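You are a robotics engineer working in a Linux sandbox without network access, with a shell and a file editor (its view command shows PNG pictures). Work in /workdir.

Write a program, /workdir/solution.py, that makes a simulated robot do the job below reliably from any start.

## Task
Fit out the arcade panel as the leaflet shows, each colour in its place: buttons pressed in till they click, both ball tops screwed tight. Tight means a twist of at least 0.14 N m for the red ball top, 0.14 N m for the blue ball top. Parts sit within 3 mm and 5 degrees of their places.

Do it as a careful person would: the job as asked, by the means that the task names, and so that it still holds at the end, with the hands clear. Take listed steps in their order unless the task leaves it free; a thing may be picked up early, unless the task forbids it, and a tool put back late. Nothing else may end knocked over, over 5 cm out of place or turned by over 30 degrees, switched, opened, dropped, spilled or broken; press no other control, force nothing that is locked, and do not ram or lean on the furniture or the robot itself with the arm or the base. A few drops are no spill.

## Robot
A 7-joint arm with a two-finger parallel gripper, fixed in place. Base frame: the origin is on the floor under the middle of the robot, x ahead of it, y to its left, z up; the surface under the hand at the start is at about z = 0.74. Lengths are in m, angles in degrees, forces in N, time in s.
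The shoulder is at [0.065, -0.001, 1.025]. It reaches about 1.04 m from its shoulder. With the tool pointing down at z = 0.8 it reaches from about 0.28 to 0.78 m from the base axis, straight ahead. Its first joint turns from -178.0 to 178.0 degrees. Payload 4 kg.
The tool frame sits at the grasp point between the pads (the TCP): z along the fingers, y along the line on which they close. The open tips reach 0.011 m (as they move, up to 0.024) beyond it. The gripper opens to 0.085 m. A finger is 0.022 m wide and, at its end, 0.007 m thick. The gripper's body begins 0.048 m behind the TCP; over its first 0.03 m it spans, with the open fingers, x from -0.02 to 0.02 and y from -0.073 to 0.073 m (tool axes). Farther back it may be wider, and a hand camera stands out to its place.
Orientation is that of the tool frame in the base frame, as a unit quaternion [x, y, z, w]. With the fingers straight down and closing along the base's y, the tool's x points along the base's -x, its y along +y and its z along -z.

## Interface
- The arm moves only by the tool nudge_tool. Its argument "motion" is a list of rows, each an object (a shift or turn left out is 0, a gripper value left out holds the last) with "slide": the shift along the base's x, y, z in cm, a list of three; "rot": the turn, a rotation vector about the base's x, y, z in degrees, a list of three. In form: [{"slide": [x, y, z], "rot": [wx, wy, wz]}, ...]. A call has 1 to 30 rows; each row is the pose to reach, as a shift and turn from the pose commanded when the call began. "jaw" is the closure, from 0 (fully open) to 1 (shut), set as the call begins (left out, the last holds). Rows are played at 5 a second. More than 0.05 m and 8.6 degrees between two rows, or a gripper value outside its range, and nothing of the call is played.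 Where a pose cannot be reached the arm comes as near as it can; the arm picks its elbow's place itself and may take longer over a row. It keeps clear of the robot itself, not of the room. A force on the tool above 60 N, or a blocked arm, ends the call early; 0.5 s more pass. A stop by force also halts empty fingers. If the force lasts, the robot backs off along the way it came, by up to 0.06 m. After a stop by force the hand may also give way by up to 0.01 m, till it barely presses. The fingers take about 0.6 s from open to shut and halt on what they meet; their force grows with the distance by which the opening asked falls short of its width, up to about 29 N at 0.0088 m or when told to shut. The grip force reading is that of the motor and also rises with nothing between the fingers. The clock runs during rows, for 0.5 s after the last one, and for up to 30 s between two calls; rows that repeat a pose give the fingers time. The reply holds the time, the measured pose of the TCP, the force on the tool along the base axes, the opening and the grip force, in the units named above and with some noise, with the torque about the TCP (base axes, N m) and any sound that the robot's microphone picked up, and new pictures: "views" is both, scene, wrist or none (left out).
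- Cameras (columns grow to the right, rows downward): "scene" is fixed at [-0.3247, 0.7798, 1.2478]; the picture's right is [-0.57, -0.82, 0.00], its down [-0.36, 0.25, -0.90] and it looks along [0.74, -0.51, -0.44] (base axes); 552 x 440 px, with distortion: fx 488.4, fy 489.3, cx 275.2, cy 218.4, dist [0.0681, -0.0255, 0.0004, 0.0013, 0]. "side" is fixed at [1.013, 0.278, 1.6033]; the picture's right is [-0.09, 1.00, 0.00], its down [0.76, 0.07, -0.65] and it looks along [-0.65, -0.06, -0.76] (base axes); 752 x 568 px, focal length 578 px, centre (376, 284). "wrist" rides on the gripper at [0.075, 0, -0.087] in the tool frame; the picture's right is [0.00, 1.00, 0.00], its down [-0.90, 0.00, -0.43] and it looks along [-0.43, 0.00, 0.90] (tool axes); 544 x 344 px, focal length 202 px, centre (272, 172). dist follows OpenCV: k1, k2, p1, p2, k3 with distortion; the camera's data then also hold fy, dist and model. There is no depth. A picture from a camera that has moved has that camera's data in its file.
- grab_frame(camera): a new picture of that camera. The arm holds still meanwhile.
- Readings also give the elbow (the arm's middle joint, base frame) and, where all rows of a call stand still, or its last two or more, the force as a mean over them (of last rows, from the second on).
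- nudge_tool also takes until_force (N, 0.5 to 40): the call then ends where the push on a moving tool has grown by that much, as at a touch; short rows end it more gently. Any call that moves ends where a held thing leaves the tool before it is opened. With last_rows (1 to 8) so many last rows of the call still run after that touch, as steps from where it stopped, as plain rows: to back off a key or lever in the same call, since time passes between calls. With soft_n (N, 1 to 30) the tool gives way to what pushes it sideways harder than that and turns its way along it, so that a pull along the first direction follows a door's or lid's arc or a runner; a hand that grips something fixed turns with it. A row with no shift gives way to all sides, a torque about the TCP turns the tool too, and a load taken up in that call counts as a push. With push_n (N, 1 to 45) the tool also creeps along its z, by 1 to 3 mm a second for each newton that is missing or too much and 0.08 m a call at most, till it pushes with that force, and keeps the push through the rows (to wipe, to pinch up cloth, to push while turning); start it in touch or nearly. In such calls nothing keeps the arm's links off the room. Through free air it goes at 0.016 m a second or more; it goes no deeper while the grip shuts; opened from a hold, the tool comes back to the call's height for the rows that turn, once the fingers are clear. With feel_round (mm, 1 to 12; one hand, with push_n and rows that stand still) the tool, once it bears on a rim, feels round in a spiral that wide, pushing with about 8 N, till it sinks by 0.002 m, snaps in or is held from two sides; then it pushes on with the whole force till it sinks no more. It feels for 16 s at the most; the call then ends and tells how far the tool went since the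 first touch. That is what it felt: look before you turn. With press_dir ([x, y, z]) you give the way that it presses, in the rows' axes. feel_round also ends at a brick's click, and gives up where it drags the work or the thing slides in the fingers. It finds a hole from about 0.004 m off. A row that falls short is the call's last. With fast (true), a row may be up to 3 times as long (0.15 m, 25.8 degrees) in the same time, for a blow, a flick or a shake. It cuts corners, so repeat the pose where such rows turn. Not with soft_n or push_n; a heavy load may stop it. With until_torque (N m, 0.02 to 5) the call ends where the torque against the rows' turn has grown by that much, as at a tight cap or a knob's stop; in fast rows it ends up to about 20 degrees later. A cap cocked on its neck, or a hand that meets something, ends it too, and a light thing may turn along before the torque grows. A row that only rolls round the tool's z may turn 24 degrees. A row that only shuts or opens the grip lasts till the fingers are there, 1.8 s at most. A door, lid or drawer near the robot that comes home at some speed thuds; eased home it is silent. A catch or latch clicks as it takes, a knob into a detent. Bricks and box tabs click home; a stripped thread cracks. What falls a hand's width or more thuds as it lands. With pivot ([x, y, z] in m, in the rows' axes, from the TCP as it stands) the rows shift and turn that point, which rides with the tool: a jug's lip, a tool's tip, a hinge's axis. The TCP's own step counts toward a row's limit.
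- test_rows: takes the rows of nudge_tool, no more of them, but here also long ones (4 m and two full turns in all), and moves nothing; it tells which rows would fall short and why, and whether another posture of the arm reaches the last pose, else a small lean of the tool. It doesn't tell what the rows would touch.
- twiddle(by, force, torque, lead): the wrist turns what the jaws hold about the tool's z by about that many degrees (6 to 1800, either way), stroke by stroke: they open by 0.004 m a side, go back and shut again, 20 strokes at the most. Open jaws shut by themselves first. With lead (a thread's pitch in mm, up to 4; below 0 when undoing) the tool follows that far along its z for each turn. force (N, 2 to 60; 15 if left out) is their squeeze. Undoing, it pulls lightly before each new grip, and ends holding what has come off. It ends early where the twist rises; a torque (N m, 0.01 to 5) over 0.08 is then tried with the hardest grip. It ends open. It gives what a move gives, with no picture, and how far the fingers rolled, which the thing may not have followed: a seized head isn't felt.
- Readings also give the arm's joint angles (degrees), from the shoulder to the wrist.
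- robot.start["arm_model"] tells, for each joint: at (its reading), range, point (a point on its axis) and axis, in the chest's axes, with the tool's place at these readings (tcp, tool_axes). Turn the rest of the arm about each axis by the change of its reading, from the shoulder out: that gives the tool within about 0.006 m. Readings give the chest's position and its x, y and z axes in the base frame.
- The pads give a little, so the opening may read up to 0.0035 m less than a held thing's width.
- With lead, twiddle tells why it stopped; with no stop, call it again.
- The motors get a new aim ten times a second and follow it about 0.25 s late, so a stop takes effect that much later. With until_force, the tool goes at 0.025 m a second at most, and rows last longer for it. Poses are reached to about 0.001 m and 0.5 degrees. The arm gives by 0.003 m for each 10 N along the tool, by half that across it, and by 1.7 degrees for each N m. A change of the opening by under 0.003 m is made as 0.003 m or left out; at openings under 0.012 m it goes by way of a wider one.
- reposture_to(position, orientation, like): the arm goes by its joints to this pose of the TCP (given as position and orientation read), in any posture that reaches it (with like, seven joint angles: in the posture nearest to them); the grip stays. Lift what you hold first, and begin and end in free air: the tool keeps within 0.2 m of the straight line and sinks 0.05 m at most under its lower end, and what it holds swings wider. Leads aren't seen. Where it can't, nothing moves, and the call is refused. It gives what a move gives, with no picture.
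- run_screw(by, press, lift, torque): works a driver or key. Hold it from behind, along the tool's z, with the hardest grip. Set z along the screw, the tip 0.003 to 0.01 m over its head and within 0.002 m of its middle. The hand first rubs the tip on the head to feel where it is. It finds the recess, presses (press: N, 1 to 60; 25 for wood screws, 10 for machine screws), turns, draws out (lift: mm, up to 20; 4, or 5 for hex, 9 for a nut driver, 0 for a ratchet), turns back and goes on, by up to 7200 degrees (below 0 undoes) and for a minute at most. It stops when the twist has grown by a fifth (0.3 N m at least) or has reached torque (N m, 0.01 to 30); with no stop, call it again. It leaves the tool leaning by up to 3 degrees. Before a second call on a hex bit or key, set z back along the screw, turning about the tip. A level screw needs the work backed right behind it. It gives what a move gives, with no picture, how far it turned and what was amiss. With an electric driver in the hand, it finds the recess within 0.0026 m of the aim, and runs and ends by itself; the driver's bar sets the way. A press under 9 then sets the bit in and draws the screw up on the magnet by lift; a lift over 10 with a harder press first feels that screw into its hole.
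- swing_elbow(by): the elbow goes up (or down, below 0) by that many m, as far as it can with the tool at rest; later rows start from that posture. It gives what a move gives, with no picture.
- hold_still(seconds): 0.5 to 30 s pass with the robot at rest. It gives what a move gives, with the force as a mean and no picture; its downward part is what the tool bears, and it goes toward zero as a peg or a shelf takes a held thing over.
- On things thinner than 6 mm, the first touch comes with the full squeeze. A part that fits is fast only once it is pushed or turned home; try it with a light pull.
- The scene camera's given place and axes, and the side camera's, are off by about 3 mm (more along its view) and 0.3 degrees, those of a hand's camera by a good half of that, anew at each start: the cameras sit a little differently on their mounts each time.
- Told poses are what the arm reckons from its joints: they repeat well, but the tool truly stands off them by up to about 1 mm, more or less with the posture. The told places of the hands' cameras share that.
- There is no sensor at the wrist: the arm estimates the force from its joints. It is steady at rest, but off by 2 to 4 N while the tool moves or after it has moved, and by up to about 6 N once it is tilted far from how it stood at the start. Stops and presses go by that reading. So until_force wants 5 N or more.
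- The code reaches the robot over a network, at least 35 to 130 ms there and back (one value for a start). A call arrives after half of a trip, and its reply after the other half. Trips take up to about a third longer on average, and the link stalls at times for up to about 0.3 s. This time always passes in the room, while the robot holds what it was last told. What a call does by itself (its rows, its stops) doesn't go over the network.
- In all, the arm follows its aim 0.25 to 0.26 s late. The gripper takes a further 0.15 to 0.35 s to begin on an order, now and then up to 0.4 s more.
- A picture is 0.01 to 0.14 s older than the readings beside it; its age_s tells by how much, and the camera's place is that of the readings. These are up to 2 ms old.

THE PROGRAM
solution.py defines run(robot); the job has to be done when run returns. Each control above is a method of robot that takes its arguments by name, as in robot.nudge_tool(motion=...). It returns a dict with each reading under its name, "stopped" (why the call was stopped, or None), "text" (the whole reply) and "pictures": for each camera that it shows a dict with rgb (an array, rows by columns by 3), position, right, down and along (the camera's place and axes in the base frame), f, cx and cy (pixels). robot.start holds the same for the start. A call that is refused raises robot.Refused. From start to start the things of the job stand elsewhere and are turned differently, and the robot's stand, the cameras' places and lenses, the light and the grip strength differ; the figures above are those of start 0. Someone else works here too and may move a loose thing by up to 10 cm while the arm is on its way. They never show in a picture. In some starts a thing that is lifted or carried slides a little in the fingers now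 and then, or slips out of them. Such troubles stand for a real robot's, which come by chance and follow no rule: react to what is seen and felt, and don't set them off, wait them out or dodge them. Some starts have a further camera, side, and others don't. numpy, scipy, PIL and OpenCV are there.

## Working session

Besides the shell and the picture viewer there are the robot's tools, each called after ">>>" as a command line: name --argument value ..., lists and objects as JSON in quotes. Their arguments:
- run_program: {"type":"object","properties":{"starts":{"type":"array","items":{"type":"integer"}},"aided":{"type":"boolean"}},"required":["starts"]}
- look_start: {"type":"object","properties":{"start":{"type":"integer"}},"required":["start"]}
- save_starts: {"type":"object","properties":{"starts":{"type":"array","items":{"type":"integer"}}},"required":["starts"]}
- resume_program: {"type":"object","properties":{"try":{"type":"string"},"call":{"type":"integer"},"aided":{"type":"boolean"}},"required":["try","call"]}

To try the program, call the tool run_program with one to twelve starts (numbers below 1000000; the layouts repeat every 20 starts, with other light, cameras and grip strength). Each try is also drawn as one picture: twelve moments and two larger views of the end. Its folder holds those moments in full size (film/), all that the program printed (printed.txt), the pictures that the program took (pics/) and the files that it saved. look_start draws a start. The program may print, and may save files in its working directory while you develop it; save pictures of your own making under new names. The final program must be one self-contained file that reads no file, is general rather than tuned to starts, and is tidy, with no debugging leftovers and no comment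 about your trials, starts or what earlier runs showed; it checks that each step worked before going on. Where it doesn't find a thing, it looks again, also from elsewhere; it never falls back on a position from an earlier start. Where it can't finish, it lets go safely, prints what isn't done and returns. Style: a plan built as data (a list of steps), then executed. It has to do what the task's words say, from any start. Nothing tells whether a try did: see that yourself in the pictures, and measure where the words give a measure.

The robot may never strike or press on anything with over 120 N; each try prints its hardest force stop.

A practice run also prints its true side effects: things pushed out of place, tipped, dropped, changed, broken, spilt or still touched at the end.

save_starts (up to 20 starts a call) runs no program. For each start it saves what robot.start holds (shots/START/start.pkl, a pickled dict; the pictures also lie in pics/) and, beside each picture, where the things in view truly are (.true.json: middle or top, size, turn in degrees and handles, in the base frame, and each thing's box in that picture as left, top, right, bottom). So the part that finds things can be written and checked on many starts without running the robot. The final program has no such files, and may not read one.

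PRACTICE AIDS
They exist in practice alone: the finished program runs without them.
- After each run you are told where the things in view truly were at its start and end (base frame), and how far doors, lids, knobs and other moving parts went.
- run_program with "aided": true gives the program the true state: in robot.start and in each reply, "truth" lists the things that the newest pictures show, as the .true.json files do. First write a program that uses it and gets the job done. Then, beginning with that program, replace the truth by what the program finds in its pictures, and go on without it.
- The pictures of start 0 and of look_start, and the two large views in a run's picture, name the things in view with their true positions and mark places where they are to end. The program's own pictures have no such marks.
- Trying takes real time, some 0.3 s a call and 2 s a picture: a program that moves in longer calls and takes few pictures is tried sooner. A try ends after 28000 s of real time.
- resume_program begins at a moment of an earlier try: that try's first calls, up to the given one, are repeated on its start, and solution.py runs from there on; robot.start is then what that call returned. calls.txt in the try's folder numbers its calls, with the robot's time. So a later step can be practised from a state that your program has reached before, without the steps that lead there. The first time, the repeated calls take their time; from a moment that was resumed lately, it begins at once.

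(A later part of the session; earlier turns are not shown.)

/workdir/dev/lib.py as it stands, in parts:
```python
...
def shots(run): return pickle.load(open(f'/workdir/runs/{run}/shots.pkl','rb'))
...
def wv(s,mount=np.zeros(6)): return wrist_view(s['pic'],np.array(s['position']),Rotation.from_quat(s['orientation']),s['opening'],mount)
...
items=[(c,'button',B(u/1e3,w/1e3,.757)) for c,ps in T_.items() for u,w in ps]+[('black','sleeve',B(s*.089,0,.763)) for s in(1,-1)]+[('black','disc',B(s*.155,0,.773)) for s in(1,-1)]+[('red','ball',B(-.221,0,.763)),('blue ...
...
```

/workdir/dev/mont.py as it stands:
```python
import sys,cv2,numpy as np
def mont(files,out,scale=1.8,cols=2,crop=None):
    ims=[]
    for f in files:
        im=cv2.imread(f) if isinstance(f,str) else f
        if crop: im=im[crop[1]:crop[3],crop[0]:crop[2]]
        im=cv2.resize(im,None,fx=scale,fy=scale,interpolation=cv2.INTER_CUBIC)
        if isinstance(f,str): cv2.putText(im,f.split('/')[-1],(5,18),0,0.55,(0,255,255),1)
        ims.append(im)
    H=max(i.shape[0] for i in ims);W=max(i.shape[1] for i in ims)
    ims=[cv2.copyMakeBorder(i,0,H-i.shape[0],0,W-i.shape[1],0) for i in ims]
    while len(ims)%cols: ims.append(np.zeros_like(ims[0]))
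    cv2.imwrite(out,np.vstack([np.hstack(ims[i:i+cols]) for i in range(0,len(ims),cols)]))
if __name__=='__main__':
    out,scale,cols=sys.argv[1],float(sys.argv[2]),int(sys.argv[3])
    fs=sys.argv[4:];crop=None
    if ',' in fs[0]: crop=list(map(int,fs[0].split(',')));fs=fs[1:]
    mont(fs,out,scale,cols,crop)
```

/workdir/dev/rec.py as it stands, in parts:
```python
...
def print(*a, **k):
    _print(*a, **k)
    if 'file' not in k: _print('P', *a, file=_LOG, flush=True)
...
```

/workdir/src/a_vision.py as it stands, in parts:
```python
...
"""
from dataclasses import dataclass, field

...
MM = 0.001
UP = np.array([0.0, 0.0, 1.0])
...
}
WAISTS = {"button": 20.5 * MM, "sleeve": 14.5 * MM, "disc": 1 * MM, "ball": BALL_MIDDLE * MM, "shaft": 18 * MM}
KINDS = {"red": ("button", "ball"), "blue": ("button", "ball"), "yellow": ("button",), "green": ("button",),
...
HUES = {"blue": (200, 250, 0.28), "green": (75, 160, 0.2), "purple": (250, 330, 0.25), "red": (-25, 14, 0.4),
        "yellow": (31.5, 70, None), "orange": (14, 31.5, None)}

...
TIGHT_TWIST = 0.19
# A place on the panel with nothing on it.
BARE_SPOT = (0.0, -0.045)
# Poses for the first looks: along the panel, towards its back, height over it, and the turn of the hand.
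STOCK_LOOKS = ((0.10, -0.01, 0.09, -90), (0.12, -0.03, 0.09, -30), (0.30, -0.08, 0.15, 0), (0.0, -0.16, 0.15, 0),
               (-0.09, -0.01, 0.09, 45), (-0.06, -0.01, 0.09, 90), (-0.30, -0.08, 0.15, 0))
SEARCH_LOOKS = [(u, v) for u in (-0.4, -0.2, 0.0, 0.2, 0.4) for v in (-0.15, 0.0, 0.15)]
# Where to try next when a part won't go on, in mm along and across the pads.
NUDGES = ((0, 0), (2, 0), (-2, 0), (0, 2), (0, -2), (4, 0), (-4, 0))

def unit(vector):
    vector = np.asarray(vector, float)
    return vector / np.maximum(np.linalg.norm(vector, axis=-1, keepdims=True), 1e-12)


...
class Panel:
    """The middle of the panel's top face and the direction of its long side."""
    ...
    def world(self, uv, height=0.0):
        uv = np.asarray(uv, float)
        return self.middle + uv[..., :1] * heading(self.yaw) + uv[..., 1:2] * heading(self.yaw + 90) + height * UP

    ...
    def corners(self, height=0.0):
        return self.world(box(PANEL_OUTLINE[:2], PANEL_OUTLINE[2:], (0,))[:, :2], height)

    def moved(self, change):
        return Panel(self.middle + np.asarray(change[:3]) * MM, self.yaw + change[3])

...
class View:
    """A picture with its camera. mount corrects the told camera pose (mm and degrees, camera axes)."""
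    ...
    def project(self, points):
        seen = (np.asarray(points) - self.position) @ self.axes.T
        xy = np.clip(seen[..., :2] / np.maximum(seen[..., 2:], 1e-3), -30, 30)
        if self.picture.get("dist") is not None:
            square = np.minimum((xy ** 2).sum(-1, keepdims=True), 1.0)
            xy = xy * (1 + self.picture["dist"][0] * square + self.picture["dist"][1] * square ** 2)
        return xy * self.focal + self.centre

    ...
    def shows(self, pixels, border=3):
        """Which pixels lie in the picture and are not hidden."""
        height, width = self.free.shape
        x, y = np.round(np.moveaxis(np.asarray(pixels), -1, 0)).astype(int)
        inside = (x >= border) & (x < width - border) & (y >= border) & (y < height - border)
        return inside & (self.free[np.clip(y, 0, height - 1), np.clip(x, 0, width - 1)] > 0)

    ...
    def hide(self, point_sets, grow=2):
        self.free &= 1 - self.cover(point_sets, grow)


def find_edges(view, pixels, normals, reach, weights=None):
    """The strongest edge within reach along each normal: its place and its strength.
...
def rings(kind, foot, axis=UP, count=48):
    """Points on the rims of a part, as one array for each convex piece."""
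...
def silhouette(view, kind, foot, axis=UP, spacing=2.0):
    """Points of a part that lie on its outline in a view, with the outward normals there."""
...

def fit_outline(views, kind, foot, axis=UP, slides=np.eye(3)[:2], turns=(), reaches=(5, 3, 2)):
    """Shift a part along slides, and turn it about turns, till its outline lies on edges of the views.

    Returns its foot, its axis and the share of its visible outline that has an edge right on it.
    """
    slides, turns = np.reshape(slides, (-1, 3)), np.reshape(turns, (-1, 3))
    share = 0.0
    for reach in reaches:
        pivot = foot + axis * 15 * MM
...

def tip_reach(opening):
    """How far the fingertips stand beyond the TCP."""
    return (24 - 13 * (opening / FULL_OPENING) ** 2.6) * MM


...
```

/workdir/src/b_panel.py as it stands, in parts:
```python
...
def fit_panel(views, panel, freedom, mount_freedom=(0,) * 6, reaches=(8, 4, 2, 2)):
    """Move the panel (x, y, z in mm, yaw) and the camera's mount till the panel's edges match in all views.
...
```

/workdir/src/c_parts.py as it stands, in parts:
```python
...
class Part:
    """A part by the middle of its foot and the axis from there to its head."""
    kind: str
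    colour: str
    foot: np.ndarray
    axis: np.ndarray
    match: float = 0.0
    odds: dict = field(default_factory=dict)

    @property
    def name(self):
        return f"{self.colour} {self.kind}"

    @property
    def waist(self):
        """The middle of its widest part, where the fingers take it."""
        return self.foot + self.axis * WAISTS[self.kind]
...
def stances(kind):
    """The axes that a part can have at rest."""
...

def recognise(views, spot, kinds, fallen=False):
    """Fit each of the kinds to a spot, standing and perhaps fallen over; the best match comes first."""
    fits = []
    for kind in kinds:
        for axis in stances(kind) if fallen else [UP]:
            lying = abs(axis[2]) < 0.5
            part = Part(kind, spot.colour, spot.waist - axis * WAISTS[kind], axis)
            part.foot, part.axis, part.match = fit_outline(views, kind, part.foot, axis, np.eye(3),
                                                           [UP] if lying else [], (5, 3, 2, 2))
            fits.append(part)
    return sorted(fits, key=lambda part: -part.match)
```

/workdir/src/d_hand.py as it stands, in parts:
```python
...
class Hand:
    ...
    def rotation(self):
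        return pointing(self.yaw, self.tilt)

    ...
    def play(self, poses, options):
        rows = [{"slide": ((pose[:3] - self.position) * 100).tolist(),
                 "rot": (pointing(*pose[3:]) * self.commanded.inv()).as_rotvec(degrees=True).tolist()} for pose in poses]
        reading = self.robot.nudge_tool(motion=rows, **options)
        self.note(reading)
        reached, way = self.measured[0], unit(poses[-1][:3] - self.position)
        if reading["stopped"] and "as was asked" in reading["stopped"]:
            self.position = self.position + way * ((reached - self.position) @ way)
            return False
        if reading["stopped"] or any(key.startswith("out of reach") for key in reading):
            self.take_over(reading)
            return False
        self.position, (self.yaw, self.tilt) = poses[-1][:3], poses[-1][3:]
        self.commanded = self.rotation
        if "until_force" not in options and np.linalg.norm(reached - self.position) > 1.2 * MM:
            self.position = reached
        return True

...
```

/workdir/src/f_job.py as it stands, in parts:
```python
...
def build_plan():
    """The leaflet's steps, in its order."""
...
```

```bash
cd /workdir && python3 - <<'EOF'
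p='/workdir/src/a_vision.py'; t=open(p).read()
t=t.replace('''WAISTS = {''','''# The rims of the dark band round a button's cap, under the hand: radius, height, and the change of light outwards.
CREASES = {"button": ((16.35, 24.1, 1), (12.7, 26.6, -1))}
WAISTS = {''')
a=t.index('def fit_outline'); b=t.index('def tip_reach')
t=t[:a]+'''def creases(view, kind, foot, axis):
    """Points on the near side of a part's inner rims, their outward normals, and the colour change across them."""
    near = unit(np.cross(np.cross(axis, view.position - foot), axis))
    angles = np.radians(np.linspace(-75, 75, 25))[:, None]
    outward = np.cos(angles) * near + np.sin(angles) * np.cross(axis, near)
    for radius, height, change in CREASES.get(kind, ()):
        points = foot + (radius * outward + height * axis) * MM
        along = unit(np.gradient(view.project(points), axis=0))
        yield points, along[:, ::-1] * [-1, 1], np.full((len(points), 3), change / 3)


def fit_outline(views, kind, foot, axis=UP, slides=np.eye(3)[:2], turns=(), reaches=(5, 3, 2), in_hand=False):
    """Shift a part along slides, and turn it about turns, till its outline lies on edges of the views.

    If it is in the hand in the last view, its creases count there too.
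    Returns its foot, its axis and, for each view, the share of its outline that has an edge right on it.
    """
    slides, turns = np.reshape(slides, (-1, 3)), np.reshape(turns, (-1, 3))
    for reach in reaches:
        pivot = foot + axis * WAISTS[kind]
        lines = [(index, *silhouette(view, kind, foot, axis), None) for index, view in enumerate(views)]
        lines += [(len(views) - 1, *line) for line in creases(views[-1], kind, foot, axis) if in_hand]
        found = []
        for index, points, normals, weights in lines:
            view = views[index]
            pixels = view.project(points)
            seen = view.shows(pixels) & view.shows(pixels + 2 * normals)
            if seen.mean() > 0.3:
                edges, strength = find_edges(view, pixels, normals, reach if weights is None else min(reach, 3), weights)
                moves = [MM * slide for slide in slides] + [np.cross(turn, points - pivot) * 0.05 for turn in turns]
                shifts = [10 * (view.project(points + 0.1 * move) - pixels) for move in moves] + [edges - pixels]
                found.append(np.stack([(shift * normals).sum(1) for shift in shifts]
                                      + [strength > 2.5, np.full(len(points), index)], 1)[seen])
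        if not found:
            return foot, axis, np.zeros(len(views))
        found = np.concatenate(found)
        rows, (gaps, strong, source) = found[:, :-3], found[:, -3:].T
        change = np.zeros(rows.shape[1])
        for scale in (reach, reach / 2, 0.6, 0.4, 0.4):
            weight = strong / (1 + ((gaps - rows @ change) / scale) ** 2)
            change = np.linalg.solve(rows.T @ (rows * weight[:, None]) + 0.02 * np.eye(len(change)),
                                     rows.T @ (gaps * weight))
        turn = Rotation.from_rotvec(change[len(slides):] @ turns * 0.05)
        foot = pivot + turn.apply(foot - pivot) + change[:len(slides)] @ slides * MM
        axis = turn.apply(axis)
    hits = strong * np.exp(-((gaps - rows @ change) / 0.7) ** 2)
    return foot, axis, np.array([hits[source == index].mean() if index in source else np.nan for index in range(len(views))])


'''+t[b:]
open(p,'w').write(t)
EOF
cd dev; cat > t18.py <<'EOF'
from lib import *
import sys
def held_fit(v,R,kind,foot,axis,free_x=True):
    best=None
    for dz in (0,4,8):
      for t in (0,-10,10) if kind!='ball' else (0,):
        w=foot+axis*WAISTS[kind]+R.apply([0,0,dz*MM]); ax=Rotation.from_rotvec(R.apply([0,t,0]),degrees=True).apply(axis)
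        f,a,m=fit_outline([v],kind,w-ax*WAISTS[kind],ax,R.apply(np.eye(3)[0 if free_x else 1:]),[R.apply([0,1,0])] if kind!='ball' else [],(3,2,2),True)
        if best is None or m[0]>best[2]: best=f,a,m[0]
    return best
if __name__=='__main__':
  v=View(shots('009_start33')[11]['pic']); s=shots('009_start33')[11]; k,c,f,a=s['info']['held']
  for P,n,w in creases(v,k,f,a): print('normal check',n[12])
  for pat in sys.argv[1:]:
    res=[]
    for run in sorted(glob.glob('/workdir/runs/'+pat)):
        run=run.split('/')[-1]
        S=shots(run); mid,yaw,mount,gains=pickle.load(open(f'/workdir/runs/{run}/cal.pkl','rb'))
        for i,s in enumerate(S):
            if s['name']=='C':
                v=wv(s,mount); kind,col,foot,axis=s['info']['held']; R=Rotation.from_quat(s['orientation'])
                f,a,m=held_fit(v,R,kind,foot,axis)
                d=R.inv().apply(f+a*WAISTS[kind]-foot-axis*WAISTS[kind])*1000; t=np.degrees(np.arcsin(R.inv().apply(a)[0]))
                across=d[0]*.82+d[2]*.57; along=d[0]*.57-d[2]*.82
                res.append((across,along,t,m))
                if abs(across)>1.2 or abs(t)>3.5 or m<.5:
                    print(run[9:],i,col[:3],kind,'x %.1f z %.1f across %.1f t%.0f m%.2f o%.1f'%(d[0],d[2],across,t,m,s['opening']*1000))
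    res=np.array(res); print(pat,len(res),'mean',res.mean(0),'sd',res.std(0),'min',res.min(0))
EOF
python3 t18.py '009*' '011*'
```

```text
normal check [-0. -1.]
normal check [-0. -1.]
33 11 red button x -0.9 z -1.0 across -1.3 t-0 m0.68 o33.7
009* 70 mean [-0.1  -0.05 -0.06  0.77] sd [0.41 1.04 0.33 0.08] min [-1.31 -2.72 -0.83  0.6 ]
241 50 whi button x 0.2 z -2.8 across -1.4 t0 m0.79 o33.2
241 70 blu button x -0.6 z 4.1 across 1.9 t-1 m0.62 o33.2
241 75 ora button x -0.2 z 2.8 across 1.5 t-0 m0.77 o33.2
443 16 yel button x -2.2 z 0.8 across -1.3 t-1 m0.69 o33.6
645 88 bla disc x -0.7 z -0.4 across -0.8 t12 m0.86 o40.0
645 90 bla disc x -1.1 z -0.2 across -1.0 t7 m0.80 o40.0
746 66 blu button x -1.3 z 8.2 across 3.6 t0 m0.76 o32.8
847 73 ora button x -1.6 z -0.5 across -1.6 t-0 m0.72 o33.6
011* 157 mean [-0.07 -0.27  0.01  0.77] sd [0.54 1.25 1.24 0.08] min [-1.62 -7.42 -1.72  0.55]
```

```bash
cd /workdir/dev && cat > t19.py <<'EOF'
from lib import *
import sys
for a in sys.argv[1:]:
    st,i=a.split(':'); i=int(i); run='011_start'+st; S=shots(run); mount=pickle.load(open(f'/workdir/runs/{run}/cal.pkl','rb'))[2]
    s=S[i]; v=wv(s,mount); kind,col,foot,axis=s['info']['held']; R=Rotation.from_quat(s['orientation'])
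    o=[]
    for t in (0,-10,10):
        w=foot+axis*WAISTS[kind]; ax=Rotation.from_rotvec(R.apply([0,t,0]),degrees=True).apply(axis)
        f,a_,m=fit_outline([v],kind,w-ax*WAISTS[kind],ax,R.apply(np.eye(3)),[R.apply([0,1,0])],(3,2,2),True)
        d=R.inv().apply(f+a_*WAISTS[kind]-w)*1000; o.append('%s t%.1f m%.2f'%(np.round(d,1),np.degrees(np.arcsin(R.inv().apply(a_)[0])),m[0]))
    print(a,*o)
EOF
python3 t19.py 847:16 847:26 847:43 544:21 140:81; cd ../runs;  sq() { cut -c1-210 | sed 's/stopped in row.*//; s/ax\[  0   0 100\]//g; s/at player//; s/nudge//; s/{.until_force.:/UF/; s/{.jaw.: \(...\)[0-9]*}/j\1/' | tr -s ' '; };  grep -B9 -A36 "T C blue button at player 1" 011_start847/log.txt | head -62 | sq | grep -v "^T low\|picture"
```

```text
847:16 [-0.8 -0.3  1. ] t-0.2 m0.66 [-0.8 -0.4  1.1] t-0.1 m0.68 [-2.7 -0.4  2.2] t-7.2 m0.41
847:26 [-0.1 -0.4  0.3] t-0.2 m0.80 [-0.1 -0.4  0.3] t-0.2 m0.75 [-0.1 -0.4  0.3] t-0.2 m0.78
847:43 [-0.7 -0.3  0.6] t-0.4 m0.70 [-0.7 -0.3  0.7] t-0.3 m0.69 [-0.7 -0.3  0.7] t-0.4 m0.72
544:21 [-0.4  0.6  0. ] t-0.3 m0.79 [-0.4  0.6  0.1] t-0.3 m0.80 [-0.4  0.6  0.1] t-0.3 m0.80
140:81 [-1.6  0.9  2.3] t-1.4 m0.82 [-0.8  0.9  1. ] t-0.1 m0.68 [-1.8  0.9  2.6] t-1.7 m0.78
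T B blue button 1 front 1 fits=[<blue button [-0.7 -0.8 0.5] m0.71 >, <blue ball [-0.7 -1. 7. ] m0.29 >]
c98 t143.8 [-1. -1.6 35.3] y-135 o49.6 F [1.3, 0.5, -0.9] Tz -0.13 UF 6} 
c99 t145.8 [-0.9 -1.3 35.4] y-135 o33.6 F [1.7, -0.5, -2.2] Tz -0.21 j1.0 
T gripped blue button 1 front 1 view=#25 held=<blue button [ 0.6 0. 34.9] ax[ 0 0 -100] m0.00 >
c101 t147.1 [-1. -1.6 55.3] y-135 o33.6 F [2.2, -0.8, -2.0] Tz -0.01 
c102 t148.5 [ -1. -1. 156.2] y-135 o33.6 F [2.5, 1.0, -1.0] Tz -0.17 
c103 t150.2 [-126.6 115.5 155.7] y-135 o33.6 F [1.1, 0.3, -0.7] Tz 0.03 
T C blue button 1 front 1 view=#26 held=<blue button [-126.6 116.1 120.8] m0.00 > shift=[-0.1 -0.3 0. ]
c105 t151.2 [-126. 115.5 113.9] y-135 o33.6 F [2.0, 1.2, -0.3] Tz -0.11 
c106 t153.1 [-125.4 115.8 102.6] y-135 o33.6 F [0.6, 0.5, 0.1] Tz -0.12 UF 6} 
c107 t153.9 [-125.6 115.4 110.8] y-135 o33.6 F [1.2, 0.5, -0.4] Tz -0.1 
c108 t154.7 [-126.1 113.4 114.4] y-135 o33.6 F [1.4, 1.2, -2.5] Tz 0.01 
c109 t156.5 [-126.1 113.5 104.6] y-135 o33.6 F [3.0, 0.1, 0.2] Tz -0.22 UF 6} 
c110 t157.3 [-126.4 113.2 109.3] y-135 o33.6 F [2.5, 0.1, -2.0] Tz -0.23 
c111 t158.2 [-126.1 116.9 113.9] y-135 o33.6 F [1.9, 0.2, -0.4] Tz 0.07 
c112 t159.9 [-126.4 117.5 104.8] y-135 o33.6 F [1.5, -0.5, -0.3] Tz -0.06 UF 6} 
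c113 t160.7 [-126.6 117.5 110.4] y-135 o33.6 F [1.2, 0.1, -0.8] Tz -0.02 
c114 t161.6 [-123.9 115. 114.3] y-135 o33.6 F [2.9, 1.3, -1.7] Tz 0.05 
c115 t163.4 [-124.6 115.3 103.1] y-135 o33.6 F [0.1, 0.5, -1.1] Tz -0.17 UF 6} 
c116 t164.3 [-124.6 115.5 109.2] y-135 o33.6 F [0.0, 1.1, -1.5] Tz -0.05 
c117 t165.1 [-128.6 115.2 113.9] y-135 o33.6 F [1.4, 0.1, -1.4] Tz -0.03 
c118 t166.8 [-128.3 115.4 105.3] y-135 o33.6 F [0.5, -0.5, 0.5] Tz 0.06 UF 6} 
c119 t167.7 [-128.3 115.7 109.7] y-135 o33.6 F [1.5, 0.7, -1.3] Tz -0.08 
c120 t168.5 [-126.3 111.4 113.1] y-135 o33.6 F [3.4, 1.1, -0.9] Tz -0.13 
c121 t170.2 [-126.2 111.5 105. ] y-135 o33.6 F [1.4, 0.2, 0.8] Tz 0.0 UF 6} 
c122 t171.1 [-125.9 111.2 109.9] y-135 o33.6 F [1.5, 1.0, -1.7] Tz -0.08 
c123 t171.9 [-126.1 119.4 113.6] y-135 o33.6 F [0.9, -0.6, -1.2] Tz -0.15 
c124 t173.6 [-126.4 119.3 105.4] y-135 o33.6 F [0.8, -0.5, 0.5] Tz -0.06 UF 6} 
c125 t174.4 [-126.5 119.6 109.4] y-135 o33.6 F [-0.3, -0.3, -2.2] Tz 0.02 
P blue button 1 front 1: the part does not go on; trying again
T setback blue button 1 front 1 view=#27
c127 t175.7 [-126.2 119.1 156.6] y-135 o33.6 F [1.2, -0.4, -1.2] Tz -0.04 
c128 t176.8 [-126.4 115.6 155.9] y-135 o33.6 F [1.7, 0.5, -2.0] Tz -0.01 
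T C blue button 1 front 1 view=#28 held=<blue button [-126.3 116.2 121. ] m0.00 > shift=[-0.1 -0.2 0. ]
c130 t177.8 [-126. 115.8 113.7] y-135 o33.6 F [1.3, 2.2, -1.6] Tz -0.1 
c131 t179.6 [-125.2 115.5 99.7] y-135 o33.6 F [2.5, -0.3, -0.5] Tz 0.0 UF 6} 
c132 t181.1 [-125.8 115.5 99.9] y-135 o39.1 F [1.8, -0.5, 0.1] Tz -0.14 j0.5 
c133 t182.1 [-126.4 115.2 127.9] y-135 o39.1 F [2.2, 0.8, -1.2] Tz 0.0 
T D blue button 1 front 1 view=#29 seen=<blue button [-125.8 116.5 54.5] m0.48 > due=<blue button [-125.8 116.5 52. ] m0.00 >
c135 t183.6 [-125.7 116.1 117.8] y-135 o0.0 F [0.1, 2.2, -0.4] Tz -0.12 j1.0 
c136 t186.4 [-126. 116.1 104. ] y-135 o0.0 F [2.2, 0.0, 0.8] Tz -0.07 UF 22} 
T pressed blue button 1 front 1 above=0.0000 sounds=[snap]
c137 t187.6 [-126.3 116. 155.4] y-135 o0.0 F [0.4, -0.3, -2.2] Tz -0.03 
c138 t189.7 [-330.7 41.9 155.3] y-180 o49.6 F [1.0, 0.9, -1.5] Tz -0.06 j0.4 
T A white button 1 front 2 spot=<white button [-301.1 71.5 -2.5] m0.00 > part=<white button [-300.9 71.6 1.3] m0.83 >
c140 t191.2 [-301.1 71.6 155.8] y-180 o49.6 F [0.2, 0.1, 0.3] Tz -0.06 
c141 t192.3 [-301.6 71.3 71.7] y-180 o49.6 F [0.5, 1.3, 0.6] Tz 0.15 
c142 t194.5 [-301.4 70.9 35.5] y-180 o49.6 F [2.7, 0.1, -0.3] Tz 0.1 UF 6} 
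```

```bash
cd /workdir/dev && cat > t20.py <<'EOF'
from lib import *
import collections
H=collections.defaultdict(list); sh=[]; D=collections.defaultdict(list)
for run in sorted(glob.glob('/workdir/runs/009*')+glob.glob('/workdir/runs/011*')):
    run=run.split('/')[-1]; S=shots(run); mid,yaw,mount,gains=pickle.load(open(f'/workdir/runs/{run}/cal.pkl','rb')); panel=Panel(mid,yaw)
    def hue(v,p):
        px=v.project(p)
        if not v.shows(px[None],8)[0] or unit(v.position-p)[2]<.6: return None
        x,y=np.round(px).astype(int); c=np.median((v.rgb[y-4:y+5,x-4:x+5]*gains/255).reshape(-1,3),0).astype(np.float32)
        h,s_,val=cv2.cvtColor(c[None,None],cv2.COLOR_RGB2HSV)[0,0]; return (h+30)%360-30,s_
    for s in S[1:8]:
        v=wv(s,mount); v.hide([panel.corners()])
        for c,k,p in items:
            if c!='black':
                h=hue(v,p+.02*UP)
                if h: H[c].append(h)
    for s in S[:100]:
        if s['name']=='C':
            v=wv(s,mount); k,c,f,a=s['info']['held']; v.hide(rings(k,f,a))
            for st in build_plan():
                if str(st)==s['step']: break
                if st.kind=='button': v.hide(rings('button',panel.world(st.place,-.018))[1:])
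            sh.append((fit_panel([v],panel,(.5,.5,0,.03),reaches=(4,2))[2],fit_panel([v],panel.moved((5,3,0,0)),(.5,.5,0,.03),reaches=(4,2))[2],fit_panel([v],panel.moved((30,-30,0,0)),(.5,.5,0,.03),reaches=(4,2))[2]))
        if s['name']=='D' and 'button' not in s['step']:
            v=wv(s,mount); k,c,f,a=s['info']['due']
            r=[fit_outline([v],k,f+dz*UP,slides=[UP],reaches=(3,2)) for dz in (0,.029)]
            D[k].append(((r[0][0]-f)[2]*1000,r[0][2][0],r[1][2][0]))
for c,h in H.items(): h=np.array(h); print(c,len(h),'hue',np.percentile(h[:,0],[0,2,50,98,100]),'sat',np.percentile(h[:,1],[0,2,50,98,100]))
print('share',np.percentile(sh,[0,5,50,95,100],axis=0).T)
for k,d in D.items(): print(k,np.nanpercentile(d,[0,50,100],axis=0).T.tolist().__repr__()[:0],np.nanpercentile(d,[0,50,100],axis=0).T.ravel())
EOF
python3 t20.py; cd ../runs; cat 009*/log.txt 011*/log.txt | grep "^T pressed" | sed 's/.*above=//' | sort | uniq -c | awk '{printf "%s x%s %s; ", $2,$1,$3}'
```

```text
blue 168 hue [219.5  220.19 222.46 225.28 226.11] sat [0.48 0.51 0.67 0.76 0.76]
yellow 72 hue [40.74 41.12 45.   52.45 54.43] sat [0.61 0.62 0.83 0.92 0.93]
white 60 hue [  1.14  20.66  38.16 213.89 264.  ] sat [0.   0.01 0.08 0.11 0.12]
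red 75 hue [2.18 2.55 3.37 4.21 4.3 ] sat [0.61 0.64 0.75 0.81 0.82]
green 48 hue [126.03 127.2  131.09 132.5  133.17] sat [0.36 0.42 0.63 0.67 0.67]
purple 36 hue [278.73 279.22 281.11 283.33 283.48] sat [0.39 0.41 0.55 0.58 0.58]
orange 16 hue [21.06 21.22 24.26 30.25 31.15] sat [0.58 0.59 0.67 0.78 0.79]
share [[0.65 0.75 0.86 0.93 0.98]
 [0.02 0.04 0.14 0.53 0.76]
 [0.   0.06 0.38 0.52 0.58]]
sleeve  [-1.31  0.09  1.35  0.32  0.63  0.79  0.08  0.12  0.28]
disc  [-1.01  0.3   2.55  0.23  0.51  0.69  0.04  0.07  0.13]
ball  [0.3  0.64 1.68 0.82 0.85 0.9  0.07 0.12 0.14]
-0.0001 x14 sounds=[snap]; -0.0002 x9 sounds=[snap]; -0.0003 x1 sounds=[snap]; 0.0000 x38 sounds=[snap]; 0.0001 x55 sounds=[snap]; 0.0002 x32 sounds=[snap]; 0.0003 x6 sounds=[snap]; 0.0004 x1 sounds=[snap]; 
```

```bash
cd /workdir/runs;  sq() { cut -c1-210 | sed 's/stopped in row.*//; s/ax\[  0   0 100\]//g; s/at player//; s/nudge//; s/{.until_force.:/UF/; s/{.jaw.: \(...\)[0-9]*}/j\1/' | tr -s ' '; };  grep -B7 -A6 "T C orange" 011_start847/log.txt | sq | grep -v "picture"; grep -B6 -A22 "T C blue ball" 011_start544/log.txt | head -24 | sq | grep -v "picture"; grep -h "stopped in row" 011_start140/calls.txt | head -2; head -c 600 011_start140/calls.txt
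```

```text
c307 t403.6 [-300.1 141.7 35. ] y-75 o33.6 F [2.4, -0.3, 0.7] Tz 0.1 j1.0 
T gripped orange button at start view=#72 held=<orange button [ 0.4 -0. 35.4] ax[ 0 0 -100] m0.00 >
c309 t404.9 [-300.4 142.1 55. ] y-75 o33.6 F [0.2, -0.4, -0.6] Tz 0.07 
c310 t407.1 [-300.2 141.7 156.8] y-75 o33.6 F [-0.1, 1.3, -1.2] Tz -0.09 
c311 t409.5 [ -0.1 218.9 156.6] y-135 o33.6 F [0.9, 0.5, -2.2] Tz 0.07 
T C orange button at start view=#73 held=<orange button [ 0. 219.4 121.2] ax[ -1 0 100] m0.00 > shift=[-0. -0. 0.]
c313 t410.5 [ -1.3 218.1 117.5] y-135 o33.6 F [1.3, 0.5, -0.9] Tz 0.07 
c314 t412.3 [ -0.8 218.2 97. ] y-135 o33.6 F [2.9, 0.7, -0.8] Tz -0.01 UF 6} 
T lowered orange button at start above=-0.0084
c315 t413.7 [ -2. 217.6 97.2] y-135 o38.9 F [1.9, -0.2, 1.7] Tz 0.11 j0.5 
c316 t414.8 [ -1.3 216.9 128.2] y-135 o38.9 F [-0.8, 0.6, -1.8] Tz 0.13 
T gripped blue ball 2 stick view=#104 held=<blue ball [ 0.5 0. 30.1] ax[ 0 0 -100] m0.00 >
c452 t606.9 [222.2 -0.5 56.3] y-135 o34.8 F [0.1, 0.9, 0.7] Tz 0.01 
c453 t608.2 [221.5 -0.3 183.9] y-135 o34.8 F [0.4, 0.8, -0.7] Tz -0.02 
c454 t610.3 [ 45.7 144.5 183.2] y-135 o34.8 F [0.5, -1.3, -1.8] Tz -0.02 
T C blue ball 2 stick view=#105 held=<blue ball [ 45.7 145. 153.1] m0.00 > shift=[0.4 0.1 0. ]
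c456 t611.2 [ 46.4 144.4 145.4] y-135 o34.8 F [0.1, -1.3, -1.0] Tz -0.03 
c457 t612.6 [ 45.6 144.2 136.7] y-135 o34.8 F [-0.3, -0.1, -0.3] Tz -0.05 UF 5} 
T lowered blue ball 2 stick above=0.0006
c458 t615.7 [ 45.9 144.5 138. ] y59 o34.8 F [0.8, 0.0, 0.9] Tz 0.02 
c459 t617.1 [ 46.2 144.4 145. ] y60 o34.8 F [0.1, -0.9, -1.3] Tz -0.04 UF 7} 
P blue ball 2 stick: the thread has not caught; trying again
T setback blue ball 2 stick view=#106
c461 t618.0 [ 45.6 144.6 184.9] y60 o34.8 F [-0.8, -0.3, -0.1] Tz -0.07 
c462 t622.8 [ 46.3 144. 183.6] y-135 o34.8 F [-0.3, 0.7, 0.1] Tz 0.03 
c463 t623.5 [ 45.9 144. 183.4] y-135 o34.8 F [-0.3, 0.6, 0.1] Tz 0.07 
T C blue ball 2 stick view=#107 held=<blue ball [ 46. 144.6 153.3] m0.00 > shift=[ 0.6 -0.1 0. ]
c465 t624.5 [ 46.5 143.8 144.3] y-135 o34.8 F [0.7, -0.8, 1.0] Tz 0.04 
c466 t626.1 [ 45.5 144.3 136.6] y-135 o34.8 F [0.6, 0.3, 0.5] Tz 0.11 UF 5} 
T lowered blue ball 2 stick above=0.0005
c467 t629.3 [ 45.6 144.6 136.1] y59 o34.8 F [-0.7, 2.8, -2.2] Tz 0.08 
1 11.5 s reposture_to
2 12.5 s nudge_tool
3 12.6 s grab_frame
4 19.2 s nudge_tool
5 20.2 s nudge_tool
6 23.1 s nudge_tool
7 24.3 s nudge_tool
8 27.5 s nudge_tool
9 27.6 s grab_frame
10 29.9 s nudge_tool
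11 30.1 s grab_frame
12 31.9 s nudge_tool
13 31.9 s grab_frame
14 34.2 s nudge_tool
15 34.2 s grab_frame
16 36.2 s nudge_tool
17 36.3 s grab_frame
18 38.4 s nudge_tool
19 38.4 s grab_frame
20 41.8 s nudge_tool
21 41.9 s grab_frame
22 47.9 s nudge_tool
23 48.0 s grab_frame
24 49.2 s nudge_tool
25 50.2 s nudge_tool
26 52.4 s nudge_tool
27 52.5 s grab_frame
28 53.4 s nudge_tool
29 54.8 s nudge_too
```

```bash
cd /workdir && grep -h -o "'stopped in row [0-9]*': '[^']*'" runs/011_start140/log.txt | sed 's/[0-9]\+/N/' | sort | uniq -c | cut -c1-400; cp -r src dev/src_v1 && python3 - <<'EOF'
def sub(p,a,b):
    t=open(p).read(); assert a in t,(p,a); open(p,'w').write(t.replace(a,b))
def between(p,a,b,new):
    t=open(p).read(); i=t.index(a); j=t.index(b,i) if b else len(t); open(p,'w').write(t[:i]+new+t[j:])
A,C,D='/workdir/src/a_vision.py','/workdir/src/c_parts.py','/workdir/src/d_hand.py'
sub(A,'"yellow": (31.5, 70, None), "orange": (14, 31.5, None)','"yellow": (35, 70, None), "orange": (14, 35, None)')
sub(A,'from dataclasses import dataclass, field','from dataclasses import dataclass, replace')
sub(A,'''SEARCH_LOOKS = [(u, v) for u in (-0.4, -0.2, 0.0, 0.2, 0.4) for v in (-0.15, 0.0, 0.15)]
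''','''SEARCH_LOOKS = [(u, v) for u in (-0.5, -0.25, 0.0, 0.25, 0.5) for v in (-0.17, 0.0, 0.14)]
''')
sub(A,'''# A place on the panel with nothing on it.
BARE_SPOT = (0.0, -0.045)
''','''# Places on the panel with nothing on them.
BARE_SPOTS = ((0.0, -0.045), (0.04, -0.058), (-0.185, -0.058), (-0.19, 0.05), (0.065, 0.055))
''')
sub(A,'NUDGES = ((0, 0), (2, 0), (-2, 0), (0, 2), (0, -2), (4, 0), (-4, 0))','NUDGES = ((0, 0), (0, 0), (2, 0), (-2, 0), (0, 2), (0, -2), (4, 0), (-4, 0))')
sub(C,'''    match: float = 0.0
    odds: dict = field(default_factory=dict)
''','''    match: float = 0.0
    sure: bool = False
''')
sub(C,'''"""A part by the middle of its foot and the axis from there to its head."""''','''"""A part by the middle of its foot and the axis from there to its head; sure, if seen from several sides."""''')
between(C,'def recognise',None,'''def recognise(views, spot, kinds, fallen=False):
    """Fit each of the kinds to a spot, standing and perhaps fallen over; the best match comes first."""
    fits = []
    for kind in kinds:
        for axis in stances(kind) if fallen else [UP]:
            foot, axis, shares = fit_outline(views, kind, spot.waist - axis * WAISTS[kind], axis, np.eye(3),
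                                             [UP] if abs(axis[2]) < 0.5 else [], (5, 3, 2, 2))
            fits.append(Part(kind, spot.colour, foot, axis, float(np.mean(shares[shares >= 0]))))
    return sorted(fits, key=lambda part: -part.match)


def fit_in_hand(view, part, rotation):
    """Where a held part is now: it may have slid along the pads, and swung round the line between them."""
    across, line, down = rotation.apply(np.eye(3))
    fits = []
    for slide in (0, 4, 8, -4):
        for swing in (0,) if part.kind == "ball" else (0, -12, 12):
            axis = Rotation.from_rotvec(swing * line, degrees=True).apply(part.axis)
            foot = part.waist + slide * MM * down - axis * WAISTS[part.kind]
            foot, axis, shares = fit_outline([view], part.kind, foot, axis, [across, line, down],
                                             [] if part.kind == "ball" else [line], (3, 2, 2), in_hand=True)
            fits.append(replace(part, foot=foot, axis=axis, match=shares[0]))
    return max(fits, key=lambda fit: fit.match)
''')
sub(A,"return foot, axis, np.array([hits[source == index].mean() if index in source else np.nan for index in range(len(views))])","return foot, axis, np.array([hits[source == index].mean() if index in source else -1 for index in range(len(views))])")
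sub(A,"Returns its foot, its axis and, for each view, the share of its outline that has an edge right on it.","Returns its foot, its axis and, for each view, the share of its outline that has an edge on it (-1 if hidden).")
sub(D,'''        if "until_force" not in options and np.linalg.norm(reached - self.position) > 1.2 * MM:
            self.position = reached
''','''        if np.array_equal(poses[-1], poses[-2:][0]) and len(poses) > 1 and np.linalg.norm(reached - self.position) > 1.5 * MM:
            self.position = reached
''')
EOF
```

```text
(no output)
```

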